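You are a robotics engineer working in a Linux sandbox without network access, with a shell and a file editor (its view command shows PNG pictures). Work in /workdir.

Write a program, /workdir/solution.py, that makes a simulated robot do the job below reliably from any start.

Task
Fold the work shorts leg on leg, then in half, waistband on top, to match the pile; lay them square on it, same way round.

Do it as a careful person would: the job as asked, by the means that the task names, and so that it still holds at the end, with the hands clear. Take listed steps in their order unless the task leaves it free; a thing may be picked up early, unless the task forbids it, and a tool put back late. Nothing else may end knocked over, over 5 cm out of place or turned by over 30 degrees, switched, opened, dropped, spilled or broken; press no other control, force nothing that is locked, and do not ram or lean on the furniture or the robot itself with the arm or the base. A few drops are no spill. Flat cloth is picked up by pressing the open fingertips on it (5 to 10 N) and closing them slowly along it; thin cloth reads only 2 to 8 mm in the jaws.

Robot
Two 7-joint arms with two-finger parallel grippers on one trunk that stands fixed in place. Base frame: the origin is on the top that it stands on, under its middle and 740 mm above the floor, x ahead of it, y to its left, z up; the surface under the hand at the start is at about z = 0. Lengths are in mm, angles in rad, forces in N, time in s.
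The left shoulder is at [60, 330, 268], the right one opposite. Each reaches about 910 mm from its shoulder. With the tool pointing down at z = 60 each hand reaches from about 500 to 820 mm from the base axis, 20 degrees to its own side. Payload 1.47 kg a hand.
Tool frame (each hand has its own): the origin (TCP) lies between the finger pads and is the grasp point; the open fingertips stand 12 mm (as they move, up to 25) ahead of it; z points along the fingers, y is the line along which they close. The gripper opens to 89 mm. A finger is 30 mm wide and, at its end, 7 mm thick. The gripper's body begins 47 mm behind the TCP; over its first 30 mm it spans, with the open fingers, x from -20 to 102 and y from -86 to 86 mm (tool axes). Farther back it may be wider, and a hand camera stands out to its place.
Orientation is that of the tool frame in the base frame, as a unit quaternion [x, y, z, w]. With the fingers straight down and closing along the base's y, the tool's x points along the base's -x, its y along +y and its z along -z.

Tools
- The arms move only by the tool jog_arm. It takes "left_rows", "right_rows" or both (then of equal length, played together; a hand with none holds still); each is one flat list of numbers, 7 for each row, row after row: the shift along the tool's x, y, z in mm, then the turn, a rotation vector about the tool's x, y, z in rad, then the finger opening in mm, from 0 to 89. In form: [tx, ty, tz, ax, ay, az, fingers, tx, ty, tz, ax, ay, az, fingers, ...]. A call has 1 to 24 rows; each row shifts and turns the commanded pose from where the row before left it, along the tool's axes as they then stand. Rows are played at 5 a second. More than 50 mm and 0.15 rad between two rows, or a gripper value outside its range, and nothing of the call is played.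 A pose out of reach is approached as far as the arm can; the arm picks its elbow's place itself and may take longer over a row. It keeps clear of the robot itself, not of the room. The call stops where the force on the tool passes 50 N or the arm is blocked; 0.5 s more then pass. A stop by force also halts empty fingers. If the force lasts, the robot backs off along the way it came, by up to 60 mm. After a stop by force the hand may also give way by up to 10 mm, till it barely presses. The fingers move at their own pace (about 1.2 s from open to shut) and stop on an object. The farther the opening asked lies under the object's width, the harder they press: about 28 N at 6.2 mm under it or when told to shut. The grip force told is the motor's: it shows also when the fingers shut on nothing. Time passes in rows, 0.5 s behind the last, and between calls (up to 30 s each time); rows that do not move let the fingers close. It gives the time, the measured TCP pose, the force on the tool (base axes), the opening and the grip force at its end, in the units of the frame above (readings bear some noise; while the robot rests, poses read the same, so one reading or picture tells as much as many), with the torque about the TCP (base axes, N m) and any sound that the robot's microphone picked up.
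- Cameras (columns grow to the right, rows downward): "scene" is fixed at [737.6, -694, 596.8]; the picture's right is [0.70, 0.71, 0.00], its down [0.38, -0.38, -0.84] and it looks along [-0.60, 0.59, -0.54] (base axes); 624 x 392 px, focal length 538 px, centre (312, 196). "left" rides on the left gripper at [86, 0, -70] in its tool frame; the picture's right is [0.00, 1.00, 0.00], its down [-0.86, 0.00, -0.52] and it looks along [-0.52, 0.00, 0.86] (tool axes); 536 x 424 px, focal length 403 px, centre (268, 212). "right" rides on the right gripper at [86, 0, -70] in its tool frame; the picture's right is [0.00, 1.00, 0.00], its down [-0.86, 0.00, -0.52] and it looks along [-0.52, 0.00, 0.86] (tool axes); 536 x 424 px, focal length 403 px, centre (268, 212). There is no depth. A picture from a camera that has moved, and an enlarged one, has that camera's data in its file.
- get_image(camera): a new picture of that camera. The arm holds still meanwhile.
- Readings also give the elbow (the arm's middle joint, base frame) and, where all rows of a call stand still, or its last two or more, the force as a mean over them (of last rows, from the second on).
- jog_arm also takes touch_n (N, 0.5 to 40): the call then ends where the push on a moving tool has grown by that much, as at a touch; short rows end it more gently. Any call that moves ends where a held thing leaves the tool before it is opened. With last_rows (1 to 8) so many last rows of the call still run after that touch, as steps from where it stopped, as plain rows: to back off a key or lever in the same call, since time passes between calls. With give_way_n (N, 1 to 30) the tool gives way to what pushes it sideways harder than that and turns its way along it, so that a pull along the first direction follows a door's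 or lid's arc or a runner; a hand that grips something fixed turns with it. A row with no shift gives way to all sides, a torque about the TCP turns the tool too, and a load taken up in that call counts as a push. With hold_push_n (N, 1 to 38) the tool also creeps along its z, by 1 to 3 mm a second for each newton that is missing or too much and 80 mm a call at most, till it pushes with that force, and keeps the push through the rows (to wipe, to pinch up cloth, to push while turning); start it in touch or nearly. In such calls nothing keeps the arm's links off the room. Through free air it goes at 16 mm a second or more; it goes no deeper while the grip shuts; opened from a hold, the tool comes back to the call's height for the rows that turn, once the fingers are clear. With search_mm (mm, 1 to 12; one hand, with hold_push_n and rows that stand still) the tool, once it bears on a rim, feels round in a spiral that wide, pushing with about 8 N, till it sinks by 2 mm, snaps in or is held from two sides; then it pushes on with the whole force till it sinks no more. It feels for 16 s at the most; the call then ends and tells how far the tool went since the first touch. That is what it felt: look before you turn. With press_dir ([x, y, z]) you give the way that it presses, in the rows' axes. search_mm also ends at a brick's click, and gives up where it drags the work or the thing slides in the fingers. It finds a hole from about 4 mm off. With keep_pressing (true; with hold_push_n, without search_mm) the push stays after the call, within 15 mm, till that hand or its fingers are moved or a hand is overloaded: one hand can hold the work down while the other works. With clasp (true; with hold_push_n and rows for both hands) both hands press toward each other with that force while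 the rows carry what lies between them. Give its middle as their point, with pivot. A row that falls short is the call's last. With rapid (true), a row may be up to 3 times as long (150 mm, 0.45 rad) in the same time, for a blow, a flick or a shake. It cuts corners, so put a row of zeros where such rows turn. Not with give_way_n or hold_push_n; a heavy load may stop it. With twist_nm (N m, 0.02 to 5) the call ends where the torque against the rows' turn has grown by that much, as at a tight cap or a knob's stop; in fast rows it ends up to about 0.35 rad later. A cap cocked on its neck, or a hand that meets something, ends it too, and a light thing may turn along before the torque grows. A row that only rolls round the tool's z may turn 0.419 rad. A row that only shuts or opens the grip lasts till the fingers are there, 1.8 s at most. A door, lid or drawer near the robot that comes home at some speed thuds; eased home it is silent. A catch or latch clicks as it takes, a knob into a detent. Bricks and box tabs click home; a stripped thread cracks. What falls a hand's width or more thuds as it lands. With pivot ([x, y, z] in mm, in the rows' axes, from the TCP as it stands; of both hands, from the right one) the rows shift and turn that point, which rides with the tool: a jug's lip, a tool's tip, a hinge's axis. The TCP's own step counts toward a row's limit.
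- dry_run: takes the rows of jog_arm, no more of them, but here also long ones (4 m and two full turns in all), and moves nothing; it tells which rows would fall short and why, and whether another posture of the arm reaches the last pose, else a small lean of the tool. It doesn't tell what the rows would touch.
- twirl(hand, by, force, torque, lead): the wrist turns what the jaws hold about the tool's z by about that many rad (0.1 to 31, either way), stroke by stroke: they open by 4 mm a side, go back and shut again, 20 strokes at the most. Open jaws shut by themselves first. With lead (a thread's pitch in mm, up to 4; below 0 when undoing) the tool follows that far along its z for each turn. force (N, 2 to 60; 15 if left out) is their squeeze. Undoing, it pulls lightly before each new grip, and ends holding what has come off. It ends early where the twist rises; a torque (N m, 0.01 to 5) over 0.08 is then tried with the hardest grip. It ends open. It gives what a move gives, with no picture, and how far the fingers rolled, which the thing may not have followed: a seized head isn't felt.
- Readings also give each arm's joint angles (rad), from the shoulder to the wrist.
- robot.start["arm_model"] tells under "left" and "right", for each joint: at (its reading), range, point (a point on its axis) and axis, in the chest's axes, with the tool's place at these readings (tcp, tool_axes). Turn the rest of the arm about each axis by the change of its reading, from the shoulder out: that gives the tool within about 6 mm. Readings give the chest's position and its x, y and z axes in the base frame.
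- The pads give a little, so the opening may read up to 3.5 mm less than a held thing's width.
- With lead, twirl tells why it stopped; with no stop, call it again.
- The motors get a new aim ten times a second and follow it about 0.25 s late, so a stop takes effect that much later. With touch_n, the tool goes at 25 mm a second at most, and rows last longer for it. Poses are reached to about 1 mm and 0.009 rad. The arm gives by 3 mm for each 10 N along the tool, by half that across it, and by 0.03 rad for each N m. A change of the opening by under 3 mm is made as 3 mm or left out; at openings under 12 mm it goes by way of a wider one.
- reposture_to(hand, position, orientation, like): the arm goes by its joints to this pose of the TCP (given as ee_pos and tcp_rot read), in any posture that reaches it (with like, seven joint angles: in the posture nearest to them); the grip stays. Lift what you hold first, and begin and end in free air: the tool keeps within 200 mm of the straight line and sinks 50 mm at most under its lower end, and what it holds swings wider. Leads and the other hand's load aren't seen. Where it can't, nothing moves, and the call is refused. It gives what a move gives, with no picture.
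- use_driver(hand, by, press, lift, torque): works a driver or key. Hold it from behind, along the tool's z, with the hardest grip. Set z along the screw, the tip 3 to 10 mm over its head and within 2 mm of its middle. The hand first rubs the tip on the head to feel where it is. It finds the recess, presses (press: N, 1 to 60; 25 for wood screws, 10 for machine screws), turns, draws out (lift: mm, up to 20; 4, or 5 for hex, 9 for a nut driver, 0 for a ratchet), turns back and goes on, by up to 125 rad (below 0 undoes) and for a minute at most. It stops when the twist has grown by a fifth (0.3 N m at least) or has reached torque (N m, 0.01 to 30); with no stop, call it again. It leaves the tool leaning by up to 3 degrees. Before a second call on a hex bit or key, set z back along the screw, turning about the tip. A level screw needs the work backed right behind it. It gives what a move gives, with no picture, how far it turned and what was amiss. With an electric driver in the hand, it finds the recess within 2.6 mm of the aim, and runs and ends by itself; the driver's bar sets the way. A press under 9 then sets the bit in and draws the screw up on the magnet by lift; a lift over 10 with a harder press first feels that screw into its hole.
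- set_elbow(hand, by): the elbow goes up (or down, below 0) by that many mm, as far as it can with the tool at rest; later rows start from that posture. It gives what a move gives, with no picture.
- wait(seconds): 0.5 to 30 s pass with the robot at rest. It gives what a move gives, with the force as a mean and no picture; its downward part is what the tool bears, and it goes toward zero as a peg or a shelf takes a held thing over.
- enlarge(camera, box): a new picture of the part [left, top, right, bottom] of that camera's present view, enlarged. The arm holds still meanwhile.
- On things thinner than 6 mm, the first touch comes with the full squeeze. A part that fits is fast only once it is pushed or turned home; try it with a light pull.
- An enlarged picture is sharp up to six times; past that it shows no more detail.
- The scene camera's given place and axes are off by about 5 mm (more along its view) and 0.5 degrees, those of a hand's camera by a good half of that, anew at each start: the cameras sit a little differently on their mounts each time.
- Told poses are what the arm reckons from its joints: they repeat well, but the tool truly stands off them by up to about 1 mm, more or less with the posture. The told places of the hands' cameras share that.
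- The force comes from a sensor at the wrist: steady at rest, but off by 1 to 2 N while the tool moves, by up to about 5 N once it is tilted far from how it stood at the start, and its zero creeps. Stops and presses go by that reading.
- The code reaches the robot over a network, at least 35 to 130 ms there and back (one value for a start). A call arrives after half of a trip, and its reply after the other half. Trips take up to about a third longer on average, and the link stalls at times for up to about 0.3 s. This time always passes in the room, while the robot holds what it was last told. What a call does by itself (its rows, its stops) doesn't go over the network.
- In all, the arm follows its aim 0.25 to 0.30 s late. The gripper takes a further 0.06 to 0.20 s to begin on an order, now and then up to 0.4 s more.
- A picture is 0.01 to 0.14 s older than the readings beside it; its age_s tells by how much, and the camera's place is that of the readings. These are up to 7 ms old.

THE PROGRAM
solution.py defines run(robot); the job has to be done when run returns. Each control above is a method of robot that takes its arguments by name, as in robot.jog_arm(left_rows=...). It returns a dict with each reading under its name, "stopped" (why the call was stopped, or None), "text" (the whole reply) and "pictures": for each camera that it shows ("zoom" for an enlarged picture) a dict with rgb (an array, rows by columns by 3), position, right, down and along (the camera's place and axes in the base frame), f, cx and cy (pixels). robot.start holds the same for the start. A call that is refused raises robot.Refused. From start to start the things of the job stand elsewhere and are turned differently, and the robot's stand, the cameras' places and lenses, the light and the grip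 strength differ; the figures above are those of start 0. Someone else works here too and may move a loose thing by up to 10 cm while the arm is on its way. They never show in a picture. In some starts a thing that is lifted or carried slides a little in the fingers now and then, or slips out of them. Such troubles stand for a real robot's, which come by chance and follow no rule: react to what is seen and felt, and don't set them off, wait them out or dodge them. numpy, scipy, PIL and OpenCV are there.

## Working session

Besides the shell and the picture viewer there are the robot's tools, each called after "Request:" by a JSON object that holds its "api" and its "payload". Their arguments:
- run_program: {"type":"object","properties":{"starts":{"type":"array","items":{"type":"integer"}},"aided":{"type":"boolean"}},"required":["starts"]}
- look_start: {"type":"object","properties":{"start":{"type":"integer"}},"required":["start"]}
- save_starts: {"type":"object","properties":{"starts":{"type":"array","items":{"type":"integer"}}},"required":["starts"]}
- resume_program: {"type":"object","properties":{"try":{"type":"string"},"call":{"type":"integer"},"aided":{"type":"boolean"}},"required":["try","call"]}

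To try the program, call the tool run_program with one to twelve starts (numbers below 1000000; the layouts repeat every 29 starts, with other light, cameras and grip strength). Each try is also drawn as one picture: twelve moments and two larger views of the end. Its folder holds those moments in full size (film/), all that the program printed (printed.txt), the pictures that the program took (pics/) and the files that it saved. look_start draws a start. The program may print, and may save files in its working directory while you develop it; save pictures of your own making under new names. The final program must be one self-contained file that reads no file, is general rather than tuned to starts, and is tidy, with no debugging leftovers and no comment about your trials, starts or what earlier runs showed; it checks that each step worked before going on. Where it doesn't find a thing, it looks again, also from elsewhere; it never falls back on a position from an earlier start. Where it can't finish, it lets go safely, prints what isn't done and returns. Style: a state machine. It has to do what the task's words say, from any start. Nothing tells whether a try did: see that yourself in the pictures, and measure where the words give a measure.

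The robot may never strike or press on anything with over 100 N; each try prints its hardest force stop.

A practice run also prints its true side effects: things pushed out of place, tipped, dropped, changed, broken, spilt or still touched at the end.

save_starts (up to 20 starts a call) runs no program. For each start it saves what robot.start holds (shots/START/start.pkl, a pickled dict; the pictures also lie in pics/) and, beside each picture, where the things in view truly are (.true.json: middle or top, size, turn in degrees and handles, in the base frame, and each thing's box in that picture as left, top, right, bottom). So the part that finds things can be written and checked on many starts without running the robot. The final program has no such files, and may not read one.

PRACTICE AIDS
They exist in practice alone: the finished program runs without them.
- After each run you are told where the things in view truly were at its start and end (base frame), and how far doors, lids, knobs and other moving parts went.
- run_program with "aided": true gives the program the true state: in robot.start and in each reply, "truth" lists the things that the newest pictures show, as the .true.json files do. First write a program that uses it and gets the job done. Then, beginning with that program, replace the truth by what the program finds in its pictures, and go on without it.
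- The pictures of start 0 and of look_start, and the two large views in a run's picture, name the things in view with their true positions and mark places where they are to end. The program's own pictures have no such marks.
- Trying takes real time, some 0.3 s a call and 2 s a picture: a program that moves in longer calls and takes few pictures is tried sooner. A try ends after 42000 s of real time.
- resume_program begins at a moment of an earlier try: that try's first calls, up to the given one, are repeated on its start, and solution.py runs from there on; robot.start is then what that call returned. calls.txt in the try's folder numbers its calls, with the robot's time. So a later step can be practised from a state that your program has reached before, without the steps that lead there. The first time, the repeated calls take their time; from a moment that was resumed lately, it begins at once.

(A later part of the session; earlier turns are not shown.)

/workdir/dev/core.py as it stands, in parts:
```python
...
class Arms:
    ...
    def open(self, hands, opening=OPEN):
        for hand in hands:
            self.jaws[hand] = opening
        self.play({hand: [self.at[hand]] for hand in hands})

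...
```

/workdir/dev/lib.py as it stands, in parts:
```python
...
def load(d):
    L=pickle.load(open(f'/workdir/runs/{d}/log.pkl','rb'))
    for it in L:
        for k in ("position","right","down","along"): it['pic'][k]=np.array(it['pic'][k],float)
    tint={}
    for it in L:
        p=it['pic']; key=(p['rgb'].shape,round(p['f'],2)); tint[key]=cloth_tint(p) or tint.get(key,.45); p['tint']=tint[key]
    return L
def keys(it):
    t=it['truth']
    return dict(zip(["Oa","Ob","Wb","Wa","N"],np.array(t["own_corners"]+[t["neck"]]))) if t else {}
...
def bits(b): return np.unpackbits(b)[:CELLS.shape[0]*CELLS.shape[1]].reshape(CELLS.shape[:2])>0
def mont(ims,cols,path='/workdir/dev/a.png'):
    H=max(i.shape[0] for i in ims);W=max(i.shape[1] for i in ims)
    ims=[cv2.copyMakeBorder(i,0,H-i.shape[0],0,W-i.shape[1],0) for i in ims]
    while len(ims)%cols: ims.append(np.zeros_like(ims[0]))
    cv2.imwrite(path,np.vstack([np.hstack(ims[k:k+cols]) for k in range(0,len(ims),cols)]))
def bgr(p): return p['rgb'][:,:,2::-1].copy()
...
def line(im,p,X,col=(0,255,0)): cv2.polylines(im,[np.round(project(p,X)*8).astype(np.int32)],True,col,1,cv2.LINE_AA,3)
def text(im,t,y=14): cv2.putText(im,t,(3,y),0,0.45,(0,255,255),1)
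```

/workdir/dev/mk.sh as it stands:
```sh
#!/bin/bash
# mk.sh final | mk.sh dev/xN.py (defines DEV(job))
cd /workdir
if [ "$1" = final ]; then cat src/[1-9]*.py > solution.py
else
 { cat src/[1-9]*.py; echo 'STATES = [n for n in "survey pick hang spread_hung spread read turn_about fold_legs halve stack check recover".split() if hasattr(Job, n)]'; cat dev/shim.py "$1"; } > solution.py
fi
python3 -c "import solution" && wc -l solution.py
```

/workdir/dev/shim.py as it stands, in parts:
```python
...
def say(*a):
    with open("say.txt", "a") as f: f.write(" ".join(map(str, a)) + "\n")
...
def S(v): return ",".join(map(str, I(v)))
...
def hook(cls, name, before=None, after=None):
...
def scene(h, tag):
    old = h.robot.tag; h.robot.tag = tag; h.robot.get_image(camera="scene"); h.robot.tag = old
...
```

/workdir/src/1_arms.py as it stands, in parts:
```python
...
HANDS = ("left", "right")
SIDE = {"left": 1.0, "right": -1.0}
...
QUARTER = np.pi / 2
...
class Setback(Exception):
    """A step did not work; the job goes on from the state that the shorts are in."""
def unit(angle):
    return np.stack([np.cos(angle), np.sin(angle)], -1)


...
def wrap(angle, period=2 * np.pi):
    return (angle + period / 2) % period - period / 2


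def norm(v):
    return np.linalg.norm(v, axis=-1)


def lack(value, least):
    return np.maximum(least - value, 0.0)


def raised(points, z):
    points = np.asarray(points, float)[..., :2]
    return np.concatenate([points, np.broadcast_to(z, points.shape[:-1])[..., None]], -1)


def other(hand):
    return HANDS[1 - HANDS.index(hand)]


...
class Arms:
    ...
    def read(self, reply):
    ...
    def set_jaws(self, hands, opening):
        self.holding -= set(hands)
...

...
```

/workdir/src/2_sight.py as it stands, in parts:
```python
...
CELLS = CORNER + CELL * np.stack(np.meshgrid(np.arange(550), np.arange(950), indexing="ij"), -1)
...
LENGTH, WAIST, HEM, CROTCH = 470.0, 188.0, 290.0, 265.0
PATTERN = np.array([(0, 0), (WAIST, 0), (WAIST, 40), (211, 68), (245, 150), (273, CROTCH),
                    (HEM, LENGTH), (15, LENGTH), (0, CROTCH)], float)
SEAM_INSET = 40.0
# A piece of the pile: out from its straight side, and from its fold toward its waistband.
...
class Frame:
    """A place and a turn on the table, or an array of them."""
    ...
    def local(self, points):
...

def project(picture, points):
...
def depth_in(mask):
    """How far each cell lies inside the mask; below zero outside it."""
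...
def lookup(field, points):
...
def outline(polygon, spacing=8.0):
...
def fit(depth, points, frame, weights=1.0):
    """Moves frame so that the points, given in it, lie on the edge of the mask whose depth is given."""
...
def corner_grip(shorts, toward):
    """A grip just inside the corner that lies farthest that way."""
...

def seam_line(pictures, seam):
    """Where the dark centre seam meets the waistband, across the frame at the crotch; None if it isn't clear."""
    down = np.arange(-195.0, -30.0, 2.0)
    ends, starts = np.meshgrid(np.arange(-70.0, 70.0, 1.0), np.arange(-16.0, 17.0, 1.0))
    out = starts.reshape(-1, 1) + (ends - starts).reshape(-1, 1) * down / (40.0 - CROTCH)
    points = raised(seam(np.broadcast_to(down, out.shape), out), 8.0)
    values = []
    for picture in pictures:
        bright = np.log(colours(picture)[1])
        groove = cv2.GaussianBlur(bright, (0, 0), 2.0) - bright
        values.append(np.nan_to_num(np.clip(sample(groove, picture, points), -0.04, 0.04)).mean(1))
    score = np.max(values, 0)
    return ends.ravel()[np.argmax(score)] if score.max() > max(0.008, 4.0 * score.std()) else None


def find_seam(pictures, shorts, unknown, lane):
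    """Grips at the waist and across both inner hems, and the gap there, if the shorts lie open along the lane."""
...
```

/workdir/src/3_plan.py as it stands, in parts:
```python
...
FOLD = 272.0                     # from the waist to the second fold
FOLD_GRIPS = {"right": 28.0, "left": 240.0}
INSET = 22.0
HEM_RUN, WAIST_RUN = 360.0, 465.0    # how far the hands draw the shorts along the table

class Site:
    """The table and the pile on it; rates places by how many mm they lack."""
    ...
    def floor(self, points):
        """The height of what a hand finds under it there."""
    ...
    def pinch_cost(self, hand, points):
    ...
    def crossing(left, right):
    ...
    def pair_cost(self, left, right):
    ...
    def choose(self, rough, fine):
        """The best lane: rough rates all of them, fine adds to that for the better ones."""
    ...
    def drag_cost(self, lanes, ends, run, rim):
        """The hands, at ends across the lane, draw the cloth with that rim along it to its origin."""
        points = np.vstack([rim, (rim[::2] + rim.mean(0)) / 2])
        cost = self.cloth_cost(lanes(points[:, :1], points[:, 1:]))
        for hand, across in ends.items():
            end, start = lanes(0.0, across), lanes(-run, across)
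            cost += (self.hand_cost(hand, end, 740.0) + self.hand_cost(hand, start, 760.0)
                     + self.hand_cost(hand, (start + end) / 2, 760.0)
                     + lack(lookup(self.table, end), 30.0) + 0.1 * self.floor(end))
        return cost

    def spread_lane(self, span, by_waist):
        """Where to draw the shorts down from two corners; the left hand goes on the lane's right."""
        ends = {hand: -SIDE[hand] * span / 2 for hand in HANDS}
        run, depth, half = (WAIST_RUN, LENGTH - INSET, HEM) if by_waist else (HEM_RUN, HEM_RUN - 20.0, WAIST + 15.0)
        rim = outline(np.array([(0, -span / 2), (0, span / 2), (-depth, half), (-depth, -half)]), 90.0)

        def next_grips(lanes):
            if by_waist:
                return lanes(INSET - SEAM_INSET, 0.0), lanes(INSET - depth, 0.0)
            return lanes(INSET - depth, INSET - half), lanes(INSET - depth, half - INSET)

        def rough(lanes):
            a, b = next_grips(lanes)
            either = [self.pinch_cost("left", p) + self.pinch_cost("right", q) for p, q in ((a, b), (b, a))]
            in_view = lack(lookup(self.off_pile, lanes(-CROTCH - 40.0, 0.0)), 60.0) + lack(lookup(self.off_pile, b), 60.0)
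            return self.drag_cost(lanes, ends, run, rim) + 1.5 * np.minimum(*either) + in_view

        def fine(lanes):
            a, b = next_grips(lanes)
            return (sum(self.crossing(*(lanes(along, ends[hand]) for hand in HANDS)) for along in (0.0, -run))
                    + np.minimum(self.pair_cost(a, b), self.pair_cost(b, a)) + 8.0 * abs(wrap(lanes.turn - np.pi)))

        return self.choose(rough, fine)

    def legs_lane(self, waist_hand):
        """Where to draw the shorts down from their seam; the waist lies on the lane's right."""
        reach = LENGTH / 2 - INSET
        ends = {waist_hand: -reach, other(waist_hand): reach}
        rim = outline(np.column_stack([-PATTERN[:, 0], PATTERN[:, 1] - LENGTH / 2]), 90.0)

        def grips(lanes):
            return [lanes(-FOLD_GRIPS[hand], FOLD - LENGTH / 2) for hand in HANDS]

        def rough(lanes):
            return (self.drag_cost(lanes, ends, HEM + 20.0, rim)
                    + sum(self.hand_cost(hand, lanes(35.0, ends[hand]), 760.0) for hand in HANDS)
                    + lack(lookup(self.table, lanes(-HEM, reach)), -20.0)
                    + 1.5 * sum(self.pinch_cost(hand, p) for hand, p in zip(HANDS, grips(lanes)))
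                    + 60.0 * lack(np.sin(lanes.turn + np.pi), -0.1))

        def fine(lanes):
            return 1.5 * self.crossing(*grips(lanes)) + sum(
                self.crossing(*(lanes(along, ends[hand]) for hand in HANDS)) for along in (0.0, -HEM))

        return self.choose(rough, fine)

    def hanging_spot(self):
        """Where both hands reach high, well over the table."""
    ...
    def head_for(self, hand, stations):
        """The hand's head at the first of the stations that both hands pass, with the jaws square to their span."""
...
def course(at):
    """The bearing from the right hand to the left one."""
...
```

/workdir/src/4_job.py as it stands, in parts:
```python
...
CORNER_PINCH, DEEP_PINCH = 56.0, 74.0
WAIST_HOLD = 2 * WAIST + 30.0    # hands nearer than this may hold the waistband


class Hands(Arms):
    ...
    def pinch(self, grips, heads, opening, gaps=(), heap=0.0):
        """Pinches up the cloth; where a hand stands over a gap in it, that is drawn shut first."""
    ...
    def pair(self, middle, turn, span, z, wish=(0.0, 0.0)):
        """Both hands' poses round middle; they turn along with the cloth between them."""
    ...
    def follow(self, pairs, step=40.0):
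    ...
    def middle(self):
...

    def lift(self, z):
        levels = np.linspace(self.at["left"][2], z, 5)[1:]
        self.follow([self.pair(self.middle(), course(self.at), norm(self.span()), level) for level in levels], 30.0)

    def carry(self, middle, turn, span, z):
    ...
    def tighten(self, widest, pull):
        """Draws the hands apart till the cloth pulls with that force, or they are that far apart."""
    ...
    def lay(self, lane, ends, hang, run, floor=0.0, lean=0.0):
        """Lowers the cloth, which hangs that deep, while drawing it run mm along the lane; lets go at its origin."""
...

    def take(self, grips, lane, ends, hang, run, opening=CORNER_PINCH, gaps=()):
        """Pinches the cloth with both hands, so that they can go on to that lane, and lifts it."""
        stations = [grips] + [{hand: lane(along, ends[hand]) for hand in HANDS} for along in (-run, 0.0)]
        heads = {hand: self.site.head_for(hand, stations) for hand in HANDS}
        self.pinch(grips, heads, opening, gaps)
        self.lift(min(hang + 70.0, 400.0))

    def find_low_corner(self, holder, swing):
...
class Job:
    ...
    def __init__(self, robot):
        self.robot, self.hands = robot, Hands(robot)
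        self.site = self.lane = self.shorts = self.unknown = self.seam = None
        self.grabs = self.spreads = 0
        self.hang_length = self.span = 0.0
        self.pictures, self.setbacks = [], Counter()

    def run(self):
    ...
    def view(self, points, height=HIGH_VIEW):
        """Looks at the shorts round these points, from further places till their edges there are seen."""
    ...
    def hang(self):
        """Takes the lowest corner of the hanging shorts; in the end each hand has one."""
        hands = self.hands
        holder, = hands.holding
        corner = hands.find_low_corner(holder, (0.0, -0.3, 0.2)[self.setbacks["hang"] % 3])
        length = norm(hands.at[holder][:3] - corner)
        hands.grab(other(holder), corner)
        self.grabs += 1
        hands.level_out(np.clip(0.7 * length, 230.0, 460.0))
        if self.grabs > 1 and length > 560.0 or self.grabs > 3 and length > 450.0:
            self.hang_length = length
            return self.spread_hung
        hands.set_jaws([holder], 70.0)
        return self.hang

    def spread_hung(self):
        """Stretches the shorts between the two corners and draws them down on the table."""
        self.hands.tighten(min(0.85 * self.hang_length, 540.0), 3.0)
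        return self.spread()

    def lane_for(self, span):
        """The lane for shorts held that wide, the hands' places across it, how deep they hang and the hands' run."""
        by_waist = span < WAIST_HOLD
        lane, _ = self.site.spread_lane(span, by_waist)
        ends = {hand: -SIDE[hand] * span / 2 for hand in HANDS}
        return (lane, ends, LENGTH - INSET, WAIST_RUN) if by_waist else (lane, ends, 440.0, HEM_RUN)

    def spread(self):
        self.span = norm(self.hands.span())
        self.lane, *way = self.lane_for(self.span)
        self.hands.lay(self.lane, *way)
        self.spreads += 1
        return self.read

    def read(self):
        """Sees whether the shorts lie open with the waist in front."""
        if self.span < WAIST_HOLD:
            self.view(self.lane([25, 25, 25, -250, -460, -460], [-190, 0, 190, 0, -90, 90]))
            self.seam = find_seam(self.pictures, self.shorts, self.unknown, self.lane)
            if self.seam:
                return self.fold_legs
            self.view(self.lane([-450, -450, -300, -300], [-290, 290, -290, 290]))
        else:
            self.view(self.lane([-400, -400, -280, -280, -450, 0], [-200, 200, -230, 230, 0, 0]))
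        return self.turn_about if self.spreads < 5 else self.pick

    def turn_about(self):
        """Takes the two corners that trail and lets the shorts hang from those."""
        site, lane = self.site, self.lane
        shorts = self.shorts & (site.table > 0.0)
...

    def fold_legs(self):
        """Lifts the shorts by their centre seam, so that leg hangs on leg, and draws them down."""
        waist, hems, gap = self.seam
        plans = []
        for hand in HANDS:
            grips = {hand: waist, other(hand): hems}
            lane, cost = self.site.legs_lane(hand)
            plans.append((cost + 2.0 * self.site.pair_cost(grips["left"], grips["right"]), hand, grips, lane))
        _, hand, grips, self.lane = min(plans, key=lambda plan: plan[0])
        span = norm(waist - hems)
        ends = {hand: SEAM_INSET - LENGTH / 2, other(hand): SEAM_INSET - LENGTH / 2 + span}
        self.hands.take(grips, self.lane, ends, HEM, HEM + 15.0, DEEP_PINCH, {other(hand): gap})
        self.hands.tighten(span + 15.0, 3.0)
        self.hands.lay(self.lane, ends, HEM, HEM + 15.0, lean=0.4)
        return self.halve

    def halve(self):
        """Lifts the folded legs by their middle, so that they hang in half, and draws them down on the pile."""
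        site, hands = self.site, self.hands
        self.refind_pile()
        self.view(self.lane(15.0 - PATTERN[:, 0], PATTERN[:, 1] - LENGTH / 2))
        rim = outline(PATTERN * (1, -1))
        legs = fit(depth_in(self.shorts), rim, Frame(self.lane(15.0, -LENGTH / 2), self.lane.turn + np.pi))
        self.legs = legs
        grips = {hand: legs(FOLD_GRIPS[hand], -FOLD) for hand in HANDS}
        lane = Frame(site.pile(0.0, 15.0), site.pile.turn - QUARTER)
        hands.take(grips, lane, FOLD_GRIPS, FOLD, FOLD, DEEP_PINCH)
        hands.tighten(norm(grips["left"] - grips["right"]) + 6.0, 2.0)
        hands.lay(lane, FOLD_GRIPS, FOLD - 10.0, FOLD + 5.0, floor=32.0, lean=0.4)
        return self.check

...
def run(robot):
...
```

View /workdir/dev/a.png

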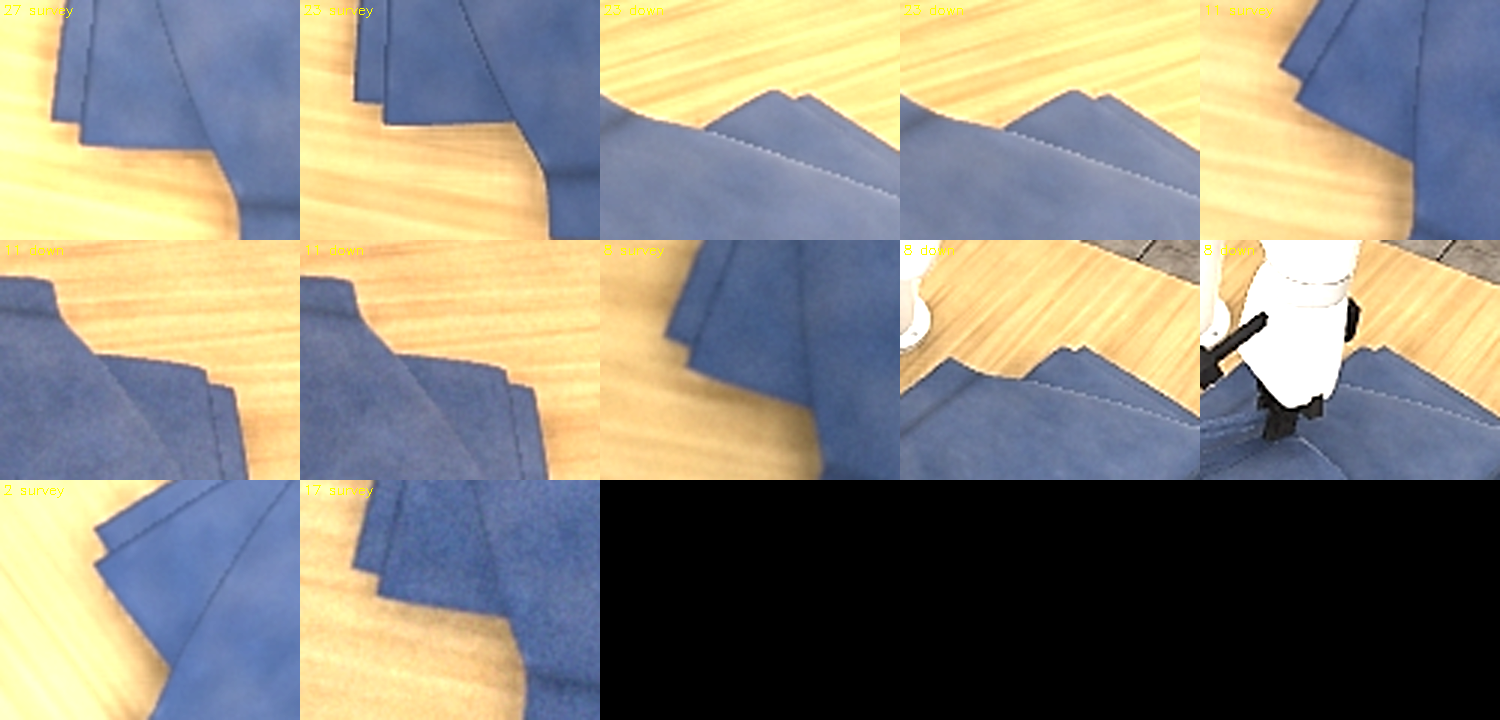

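```bash
cd /workdir
cat >> dev/lib.py <<'E'
def rect(p,F,xr,yr,z=8.,res=1.,gain=1.6,marks={}):
    g=np.stack(np.meshgrid(np.arange(*xr,res),np.arange(yr[1],yr[0],-res)),-1)
    px=project(p,raised(F(g[...,0],g[...,1]),z)).astype(np.float32)
    im=np.clip(cv2.remap(bgr(p),px[...,0],px[...,1],cv2.INTER_CUBIC)*gain,0,255).astype(np.uint8)
    to=lambda X:np.stack([(F.local(X)[...,0]-xr[0])/res,(yr[1]-F.local(X)[...,1])/res],-1)
    for n,v in marks.items():
        u=tuple(int(a) for a in to(np.asarray(v,float))); cv2.circle(im,u,3,(0,0,255),-1); cv2.putText(im,n,u,0,.5,(0,255,0),1)
    for k in range(0,2000,int(50/res)): cv2.line(im,(k,0),(k,8),(0,0,255)); cv2.line(im,(0,k),(8,k),(0,0,255))
    return im,to
def poly(im,to,X,col=(0,255,0)): cv2.polylines(im,[np.round(to(X)*8).astype(np.int32)],True,col,1,cv2.LINE_AA,3)
E
python3 - <<'E'
exec(open('/workdir/dev/lib.py').read())
ims=[]
for d in ('019_start27','019_start23'):
  L=load(d)
  for it in [[x for x in L if x['tag']=='read'][-1],[x for x in L if x['tag']=='halve'][-1]]:
    lane=Frame(*it['notes']['lane'])
    if it['tag']=='read': ims.append(rect(it['pic'],Frame(lane.origin,lane.turn-QUARTER),(-330,330),(-500,60),res=.8,marks=keys(it))[0])
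    else: ims.append(rect(it['pic'],Frame(lane.origin,lane.turn+np.pi),(-80,360),(-280,280),res=.8,marks=keys(it))[0])
mont(ims,2)
E
```

```text
(no output)
```

View /workdir/dev/a.png

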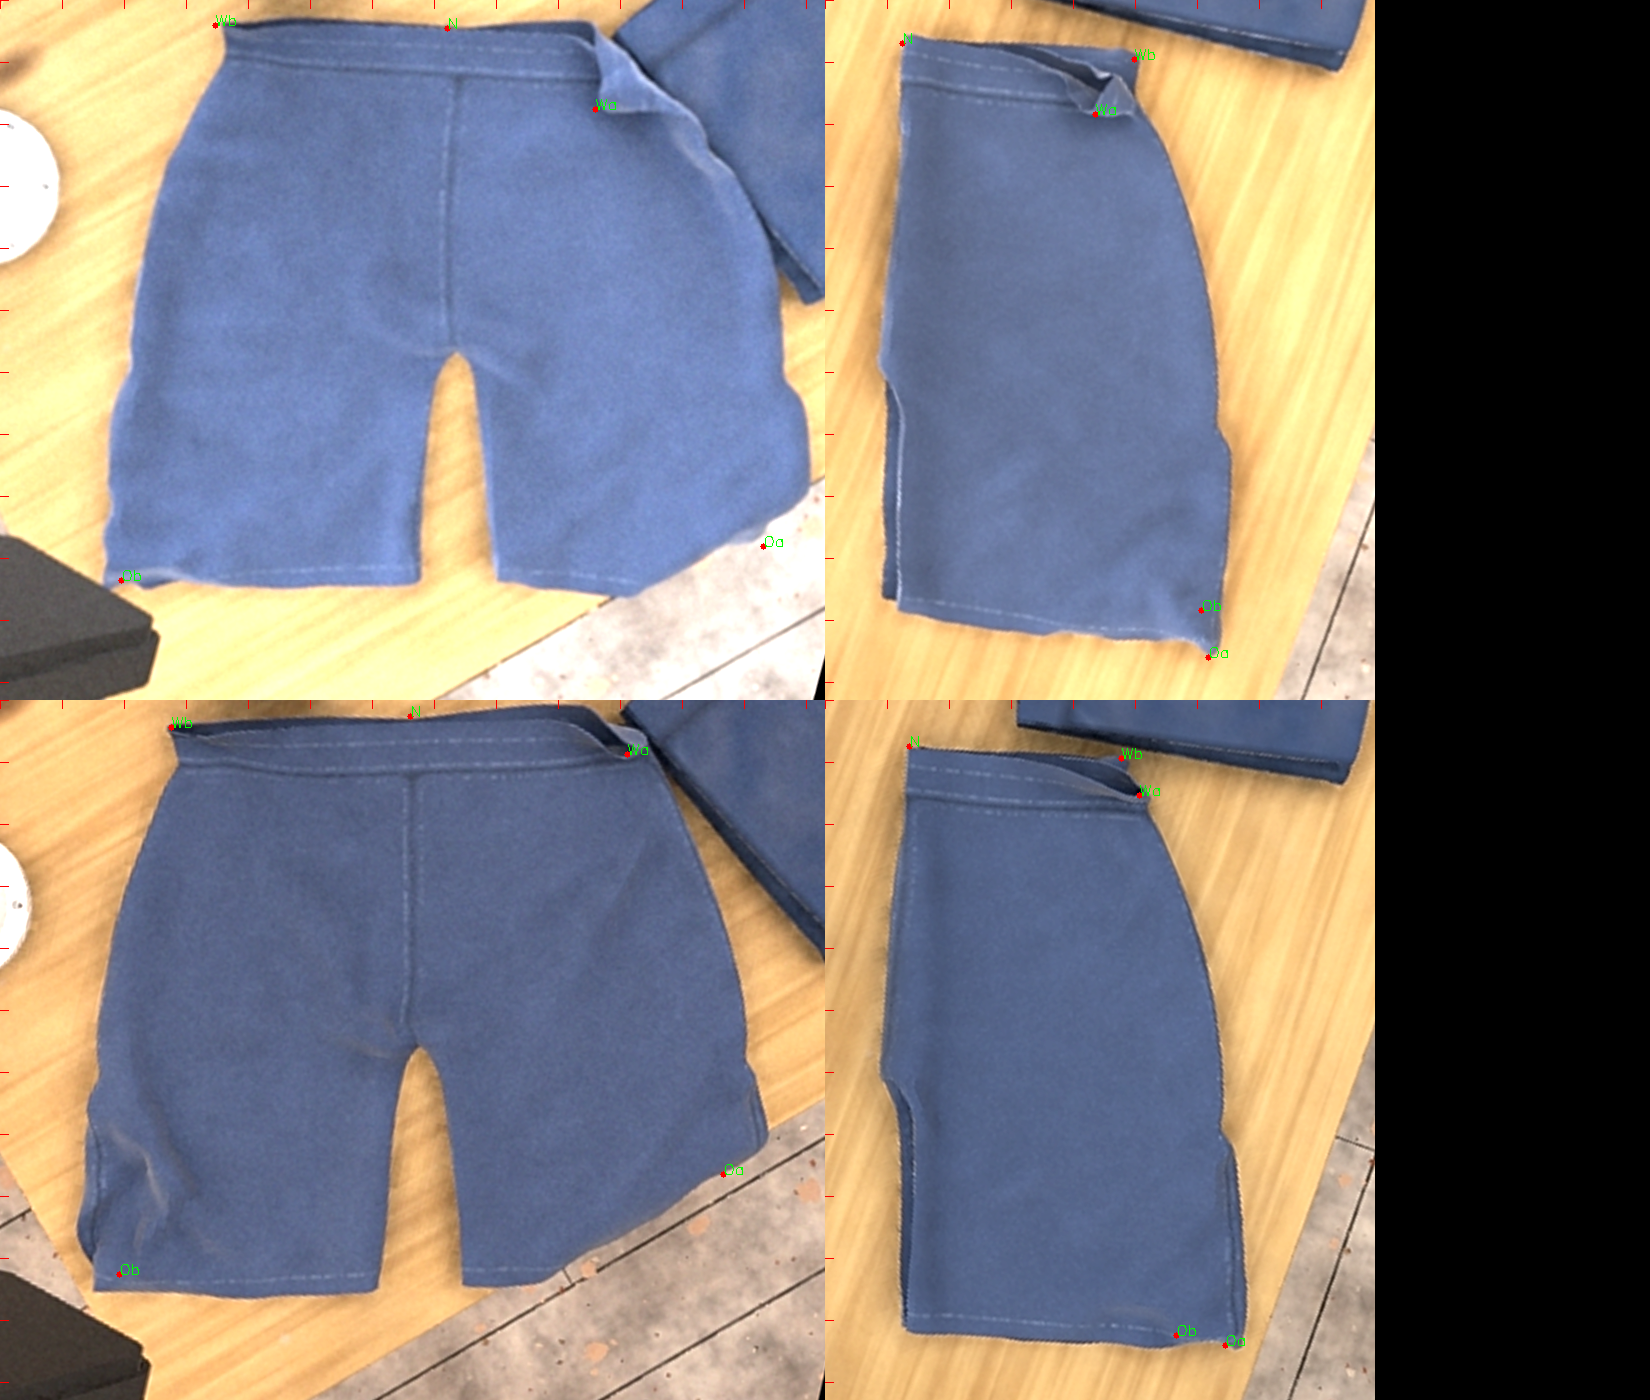

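```bash
cd /workdir && cat dev/tplan.py && python3 - <<'E'
import re
p='src/3_plan.py'; s=open(p).read()
a=s.index("    def spread_lane("); b=s.index("    def legs_lane(")
s=s[:a]+'''    def hem_lane(self, span):
        """Where to draw the shorts down by their hems, away from the robot; the waist stays within reach."""
        ends = {hand: SIDE[hand] * span / 2 for hand in HANDS}
        rim = outline(np.array([(0, -span / 2), (0, span / 2), (-170, 270), (-HEM_RUN, WAIST), (-HEM_RUN, -WAIST),
                                (-170, -270)]), 70.0)

        def grips(lanes):
            return [lanes(50.0 - HEM_RUN, SIDE[hand] * WAIST) for hand in HANDS]

        def rough(lanes):
            return (self.drag_cost(lanes, ends, HEM_RUN, rim)
                    + sum(lack(lookup(self.table, lanes(0.0, ends[hand])), 65.0) for hand in HANDS)
                    + 1.5 * sum(self.pinch_cost(hand, p) for hand, p in zip(HANDS, grips(lanes))))

        def fine(lanes):
            return (sum(self.crossing(*(lanes(along, ends[hand]) for hand in HANDS)) for along in (0.0, -HEM_RUN))
                    + self.crossing(*grips(lanes)) + 8.0 * abs(wrap(lanes.turn)))

        return self.choose(rough, fine)[0]

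    def waist_lane(self):
        """Where to draw the shorts down by their waist, toward the robot; their centre seam stays within reach."""
        ends = {hand: -SIDE[hand] * (WAIST - 15.0) for hand in HANDS}
        side = np.column_stack([INSET - PATTERN[1:-2, 1], PATTERN[1:-2, 0]])
        rim = outline(np.vstack([side, side[::-1] * (1, -1)]), 90.0)

        def grips(lanes):
            return lanes(INSET - SEAM_INSET, 0.0), lanes(2 * INSET - LENGTH, 0.0)

        def rough(lanes):
            a, b = grips(lanes)
            either = [self.pinch_cost("left", p) + self.pinch_cost("right", q) for p, q in ((a, b), (b, a))]
            in_view = lack(lookup(self.off_pile, lanes(-CROTCH - 40.0, 0.0)), 60.0) + lack(lookup(self.off_pile, b), 60.0)
            return self.drag_cost(lanes, ends, WAIST_RUN, rim) + 1.5 * np.minimum(*either) + in_view

        def fine(lanes):
            a, b = grips(lanes)
            return (sum(self.crossing(*(lanes(along, ends[hand]) for hand in HANDS)) for along in (0.0, -WAIST_RUN))
                    + np.minimum(self.pair_cost(a, b), self.pair_cost(b, a)) + 8.0 * abs(wrap(lanes.turn - np.pi)))

        return self.choose(rough, fine)[0]

'''+s[b:]
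s=s.replace('HEM_RUN, WAIST_RUN = 360.0, 465.0','HEM_RUN, WAIST_RUN = 270.0, 465.0').replace('{"right": 28.0, "left": 240.0}','{"right": 32.0, "left": 222.0}')
s=s.replace('INSET = 22.0\n','')
s=s.replace("+ 0.1 * self.floor(end))","+ 0.5 * self.floor(end))")
open(p,'w').write(s)

p='src/2_sight.py'; s=open(p).read()
s=s.replace("SEAM_INSET = 40.0","INSET, SEAM_INSET = 22.0, 60.0     # of the grips from the waist's edge: at its corners and in its middle")
s=s.replace('''def seam_line(''','''def waist_grips(shorts, unknown, toward):
    """Grips at the waist's corners, if the end of the shorts that lies that way is their waist; else None."""
    depth = depth_in(shorts)
    side = PATTERN[1:5]
    rim = outline(np.vstack([side, side[::-1] * (-1, 1)]))
    rim = rim[rim[:, 1] < 100.0]
    found = []
    for turn in toward + np.array([-0.3, 0.0, 0.3]):
        cells = CELLS[shorts]
        ahead = cells @ unit(turn)
        waist = fit(depth, rim, Frame(cells[ahead > ahead.max() - 60.0].mean(0) + 25.0 * unit(turn), turn + QUARTER))
        seen = lookup(depth_in(unknown), waist(*rim.T)) < -8.0
        found.append((np.mean((abs(lookup(depth, waist(*rim.T))) < 12.0) + 0.6 * ~seen), waist))
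    share, waist = max(found, key=lambda f: f[0])
    if share < 0.72:
        return None
    out, down = waist.local(CELLS[shorts]).T
    grips = []
    for side in (1.0, -1.0):
        top = down[abs(side * out - WAIST + 40.0) < 12.0].min(initial=15.0)
        edge = (side * out)[abs(down - top - 20.0) < 8.0].max(initial=WAIST - 25.0)
        grips.append(waist(side * (min(edge, WAIST + 15.0) - 12.0), top + INSET))
    return grips


def seam_line(''')
open(p,'w').write(s)
E
cat > dev/tw.py <<'E'
exec(open('/workdir/dev/lib.py').read())
ims=[]
for d in sys.argv[1:]:
  for it in load(d):
    n=it.get('notes',{})
    if 'shorts' in n and it['tag'] in('read','spread_waist'):
      lane=Frame(*n['lane']); k=keys(it)
      if it['tag']=='read' and lane.local(k['N'])[0]>-150: continue
      g=waist_grips(bits(n['shorts']),bits(n['unknown']),lane.turn+np.pi)
      m=dict(k); 
      if g: m.update({'+':g[0],'-':g[1]})
      im,to=rect(it['pic'],Frame(lane.origin,lane.turn+QUARTER),(-330,330),(-40,440),res=1.6,marks=m); text(im,d+' '+str(bool(g)),24); ims.append(im)
mont(ims,4)
E
python3 dev/tw.py 019_start27 019_start23 019_start11 019_start8 019_start2 019_start17
```

```text
exec(open('/workdir/dev/lib.py').read())
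def px(p): return tuple(int(v) for v in ((1000-p[1])/4,(1000-p[0])/4))
def site_of(d):
    n=[i['notes'] for i in load(d) if 'table' in i.get('notes',{})][0]
    return Site(bits(n['table']),Frame(*n['pile']))
if __name__=='__main__':
  ims=[]
  for d in sys.argv[1:]:
    S=site_of(d)
    im=np.full(CELLS.shape[:2]+(3,),60,np.uint8); im[S.table>0]=(120,170,200); im[S.off_pile<0]=(120,60,30)
    im=cv2.resize(im[::-1,::-1],None,fx=.5,fy=.5,interpolation=cv2.INTER_AREA)
    def poly(P,col): cv2.polylines(im,[np.array([px(p) for p in P])],True,col,1)
    for h in HANDS: cv2.circle(im,px(SHOULDER[h]),16,(255,255,255),-1)
    cv2.circle(im,px((0,0)),12,(0,0,0),-1); cv2.circle(im,px(S.hanging_spot()),4,(255,0,255),-1)
    o=[]
    L,c=S.spread_lane(540,False); poly([L(0,-270),L(0,270),L(-340,188),L(-340,-188)],(0,0,255)); o.append(c)
    L,c=S.spread_lane(355,True); poly(L(INSET-PATTERN[:,1],PATTERN[:,0]),(0,160,0)); poly(L(INSET-PATTERN[:,1],-PATTERN[:,0]),(0,160,0)); o.append(c)
    for h,col in (('left',(0,255,255)),('right',(255,255,0))):
        L,c=S.legs_lane(h); poly(L(-PATTERN[:,0],PATTERN[:,1]-LENGTH/2),col); o.append(c)
    im=im[60:,30:].copy(); text(im,f"{d[9:]}: "+" ".join(str(int(c)) for c in o)); ims.append(im)
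  mont(ims,3)
```

View /workdir/dev/a.png

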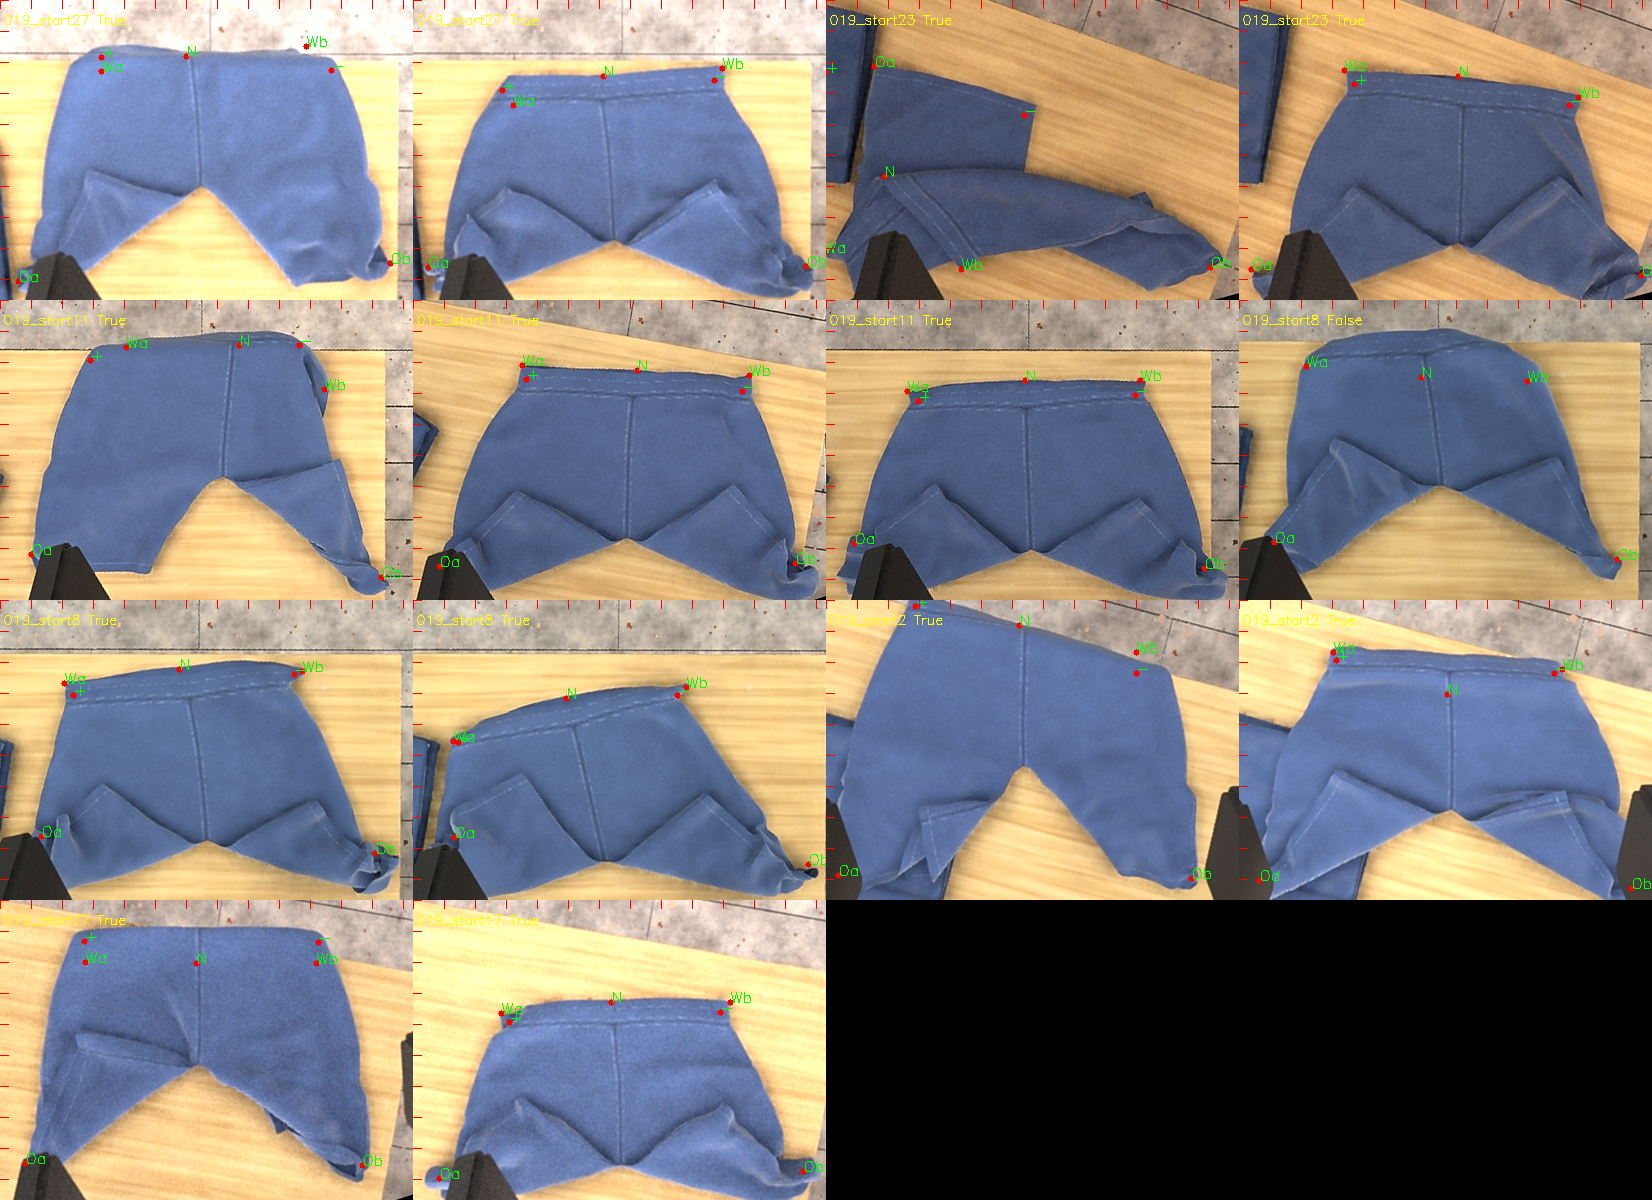

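```bash
cd /workdir && python3 - <<'E'
p='src/2_sight.py'; s=open(p).read()
s=s.replace("found.append((np.mean((abs(lookup(depth, waist(*rim.T))) < 12.0) + 0.6 * ~seen), waist))","found.append((np.mean(np.where(seen, abs(lookup(depth, waist(*rim.T))) < 12.0, 0.4)), waist))")
s=s.replace("if share < 0.72:","if share < 0.78:")
open(p,'w').write(s)
p='src/4_job.py'; s=open(p).read()
s=s.replace('''WAIST_HOLD = 2 * WAIST + 30.0    # hands nearer than this may hold the waistband
''','')
s=s.replace('''    def lift(self, z):
        levels = np.linspace(self.at["left"][2], z, 5)[1:]
        self.follow([self.pair(self.middle(), course(self.at), norm(self.span()), level) for level in levels], 30.0)
''','''    def lift(self, z, drift):
        """Raises both hands to z, moving them by drift on the way."""
        self.follow([self.pair(self.middle() + share ** 2 * drift, course(self.at), norm(self.span()),
                               self.at["left"][2] + share * (z - self.at["left"][2]))
                     for share in (0.25, 0.5, 0.75, 1.0)], 30.0)
''')
s=s.replace('''    def take(self, grips, lane, ends, hang, run, opening=CORNER_PINCH, gaps=()):
        """Pinches the cloth with both hands, so that they can go on to that lane, and lifts it."""
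        stations = [grips] + [{hand: lane(along, ends[hand]) for hand in HANDS} for along in (-run, 0.0)]
        heads = {hand: self.site.head_for(hand, stations) for hand in HANDS}
        self.pinch(grips, heads, opening, gaps)
        self.lift(min(hang + 70.0, 400.0))
''','''    def take(self, grips, lane, ends, run, opening, gaps=()):
        """Pinches the cloth with both hands, turned so that they can go on along that lane."""
        stations = [grips] + [{hand: lane(along, ends[hand]) for hand in HANDS} for along in (-run, 0.0)]
        self.pinch(grips, {hand: self.site.head_for(hand, stations) for hand in HANDS}, opening, gaps)
''')
a=s.index("        if self.grabs > 1 and length > 560.0"); b=s.index("    def fold_legs(")
s=s[:a]+'''        if self.grabs > 1 and length > 560.0 or self.grabs > 3 and length > 450.0:
            hands.tighten(min(0.85 * length, 540.0), 3.0)
            return self.lay_by_hems
        hands.set_jaws([holder], 70.0)
        return self.hang

    def lay_by_hems(self):
        """Draws the shorts down by their outer hem corners, so that the waist comes to lie flat."""
        span = norm(self.hands.span())
        self.lane = self.site.hem_lane(span)
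        self.hands.lay(self.lane, {hand: SIDE[hand] * span / 2 for hand in HANDS}, 440.0, HEM_RUN)
        self.spreads += 1
        self.view(self.lane([-300, -300, -170, -170, -340, 0], [-200, 200, -260, 260, 0, 0]))
        self.grips = waist_grips(self.shorts, self.unknown, self.lane.turn + np.pi)
        return self.lay_by_waist if self.grips else self.take_tips

    def lay_by_waist(self):
        """Lifts the shorts by the waist's corners and draws them down, so that the legs come to lie flat."""
        hands, site = self.hands, self.site
        grips = self.share_out(*self.grips)
        self.lane = site.waist_lane()
        hands.take(grips, self.lane, {hand: -SIDE[hand] * WAIST for hand in HANDS}, WAIST_RUN, CORNER_PINCH)
        hands.lift(480.0, 0.7 * (CELLS[self.shorts].mean(0) - hands.middle()))
        hands.tighten(2 * WAIST + 40.0, 9.0)
        span = norm(hands.span())
        hands.lay(self.lane, {hand: -SIDE[hand] * span / 2 for hand in HANDS}, LENGTH - INSET, WAIST_RUN)
        self.spreads += 1
        self.view(self.lane([25, 25, 25, -250, -460, -460], [-190, 0, 190, 0, -90, 90]))
        self.seam = find_seam(self.pictures, self.shorts, self.unknown, self.lane)
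        if self.seam:
            return self.fold_legs
        self.view(self.lane([-450, -450, -300, -300], [-290, 290, -290, 290]))
        return self.take_tips

    def share_out(self, a, b):
        """Which hand takes which of the two grips."""
        left, right = min((a, b), (b, a), key=lambda pair: self.site.pair_cost(*pair))
        if self.site.pair_cost(left, right) > 130.0:
            raise Setback("the corners are out of reach")
        return {"left": left, "right": right}

    def take_tips(self):
        """Takes two far corners of shorts that didn't come to lie as they should."""
        hands, lane = self.hands, self.lane
        shorts = self.shorts & (self.site.table > 0.0)
        a, b = (corner_grip(shorts, unit(lane.turn + np.pi + side * 0.9)) for side in (1, -1))
        if norm(a - b) < 400.0:
            self.view(lane([0, 0], [-270, 270]))
            a = corner_grip(shorts, -unit(lane.turn))
            b = max((corner_grip(self.shorts, unit(lane.turn + side * 1.0)) for side in (1, -1)), key=lambda p: norm(p - a))
        if norm(a - b) < 300.0 or self.spreads > 5:
            return self.pick
        hands.take(self.share_out(a, b), self.site.hem_lane(540.0), {hand: SIDE[hand] * 270.0 for hand in HANDS},
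                   HEM_RUN, CORNER_PINCH)
        hands.lift(400.0, 0.5 * (CELLS[self.shorts].mean(0) - hands.middle()))
        hands.carry(self.site.hanging_spot() + (30.0, 0.0), QUARTER, min(norm(a - b) - 15.0, 480.0), 530.0)
        hands.tighten(540.0, 4.0)
        return self.lay_by_hems

'''+s[b:]
s=s.replace('''        self.hands.take(grips, self.lane, ends, HEM, HEM + 15.0, DEEP_PINCH, {other(hand): gap})
''','''        self.hands.take(grips, self.lane, ends, HEM + 15.0, DEEP_PINCH, {other(hand): gap})
        self.hands.lift(HEM + 70.0, np.zeros(2))
''')
s=s.replace('''        hands.take(grips, lane, FOLD_GRIPS, FOLD, FOLD, DEEP_PINCH)
''','''        hands.take(grips, lane, FOLD_GRIPS, FOLD, DEEP_PINCH)
        hands.lift(FOLD + 70.0, np.zeros(2))
''')
s=s.replace('''self.unknown = self.seam = None''','''self.unknown = self.grips = self.seam = None''').replace('''        self.hang_length = self.span = 0.0
''','')
open(p,'w').write(s)
p='dev/tplan.py'; s=open(p).read()
s=s.replace("L,c=S.spread_lane(540,False); poly([L(0,-270),L(0,270),L(-340,188),L(-340,-188)],(0,0,255)); o.append(c)","L=S.hem_lane(540); poly([L(0,-270),L(0,270),L(-HEM_RUN,188),L(-HEM_RUN,-188)],(0,0,255)); o.append(C[-1])")
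s=s.replace("L,c=S.spread_lane(355,True);","L=S.waist_lane(); c=C[-1];")
s=s.replace("if __name__","C=[]\n_ch=Site.choose\ndef ch(s,*a):\n    r=_ch(s,*a); C.append(r[1]); return r\nSite.choose=ch\nif __name__")
open(p,'w').write(s)
E
sed -i 's/survey pick hang spread_hung spread read turn_about fold_legs/survey pick hang lay_by_hems lay_by_waist take_tips fold_legs/' dev/mk.sh
python3 dev/tplan.py 019_start27 019_start23 019_start11 019_start8 019_start2 019_start17 018_start0
```

```text
(no output)
```

View /workdir/dev/a.png

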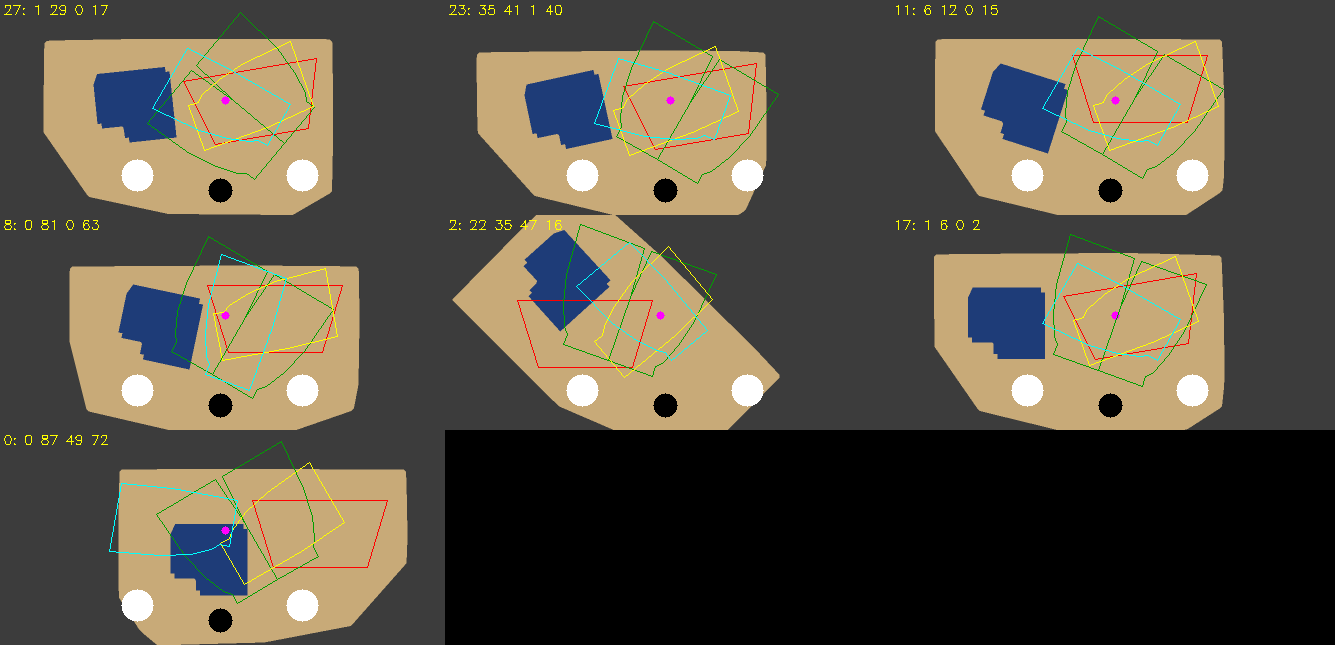

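```bash
cd /workdir && cat > dev/xall.py <<'E'
class Late(Exception): pass
def guard(j):
    if j.robot.last["clock"] - j.robot.start["clock"] > LIMIT: raise Late()
LIMIT = 170
for n in ("survey", "pick", "hang", "take_tips"): hook(Job, n, guard)
def DEV(job):
    try: job.run()
    except Late: say("LATE")
hook(Hands, "let_go", lambda h: scene(h, "down"))
def held(h, *a):
    if h.robot.tag in ("fold_legs", "halve", "lay_by_waist"):
        old = h.robot.tag; h.robot.tag = "held"
        for c in ("scene",) + (HANDS if old != "lay_by_waist" else ()): h.robot.get_image(camera=c)
        h.robot.tag = old
hook(Hands, "tighten", None, held)
E
dev/mk.sh dev/xall.py
```

```text
1193 solution.py
```

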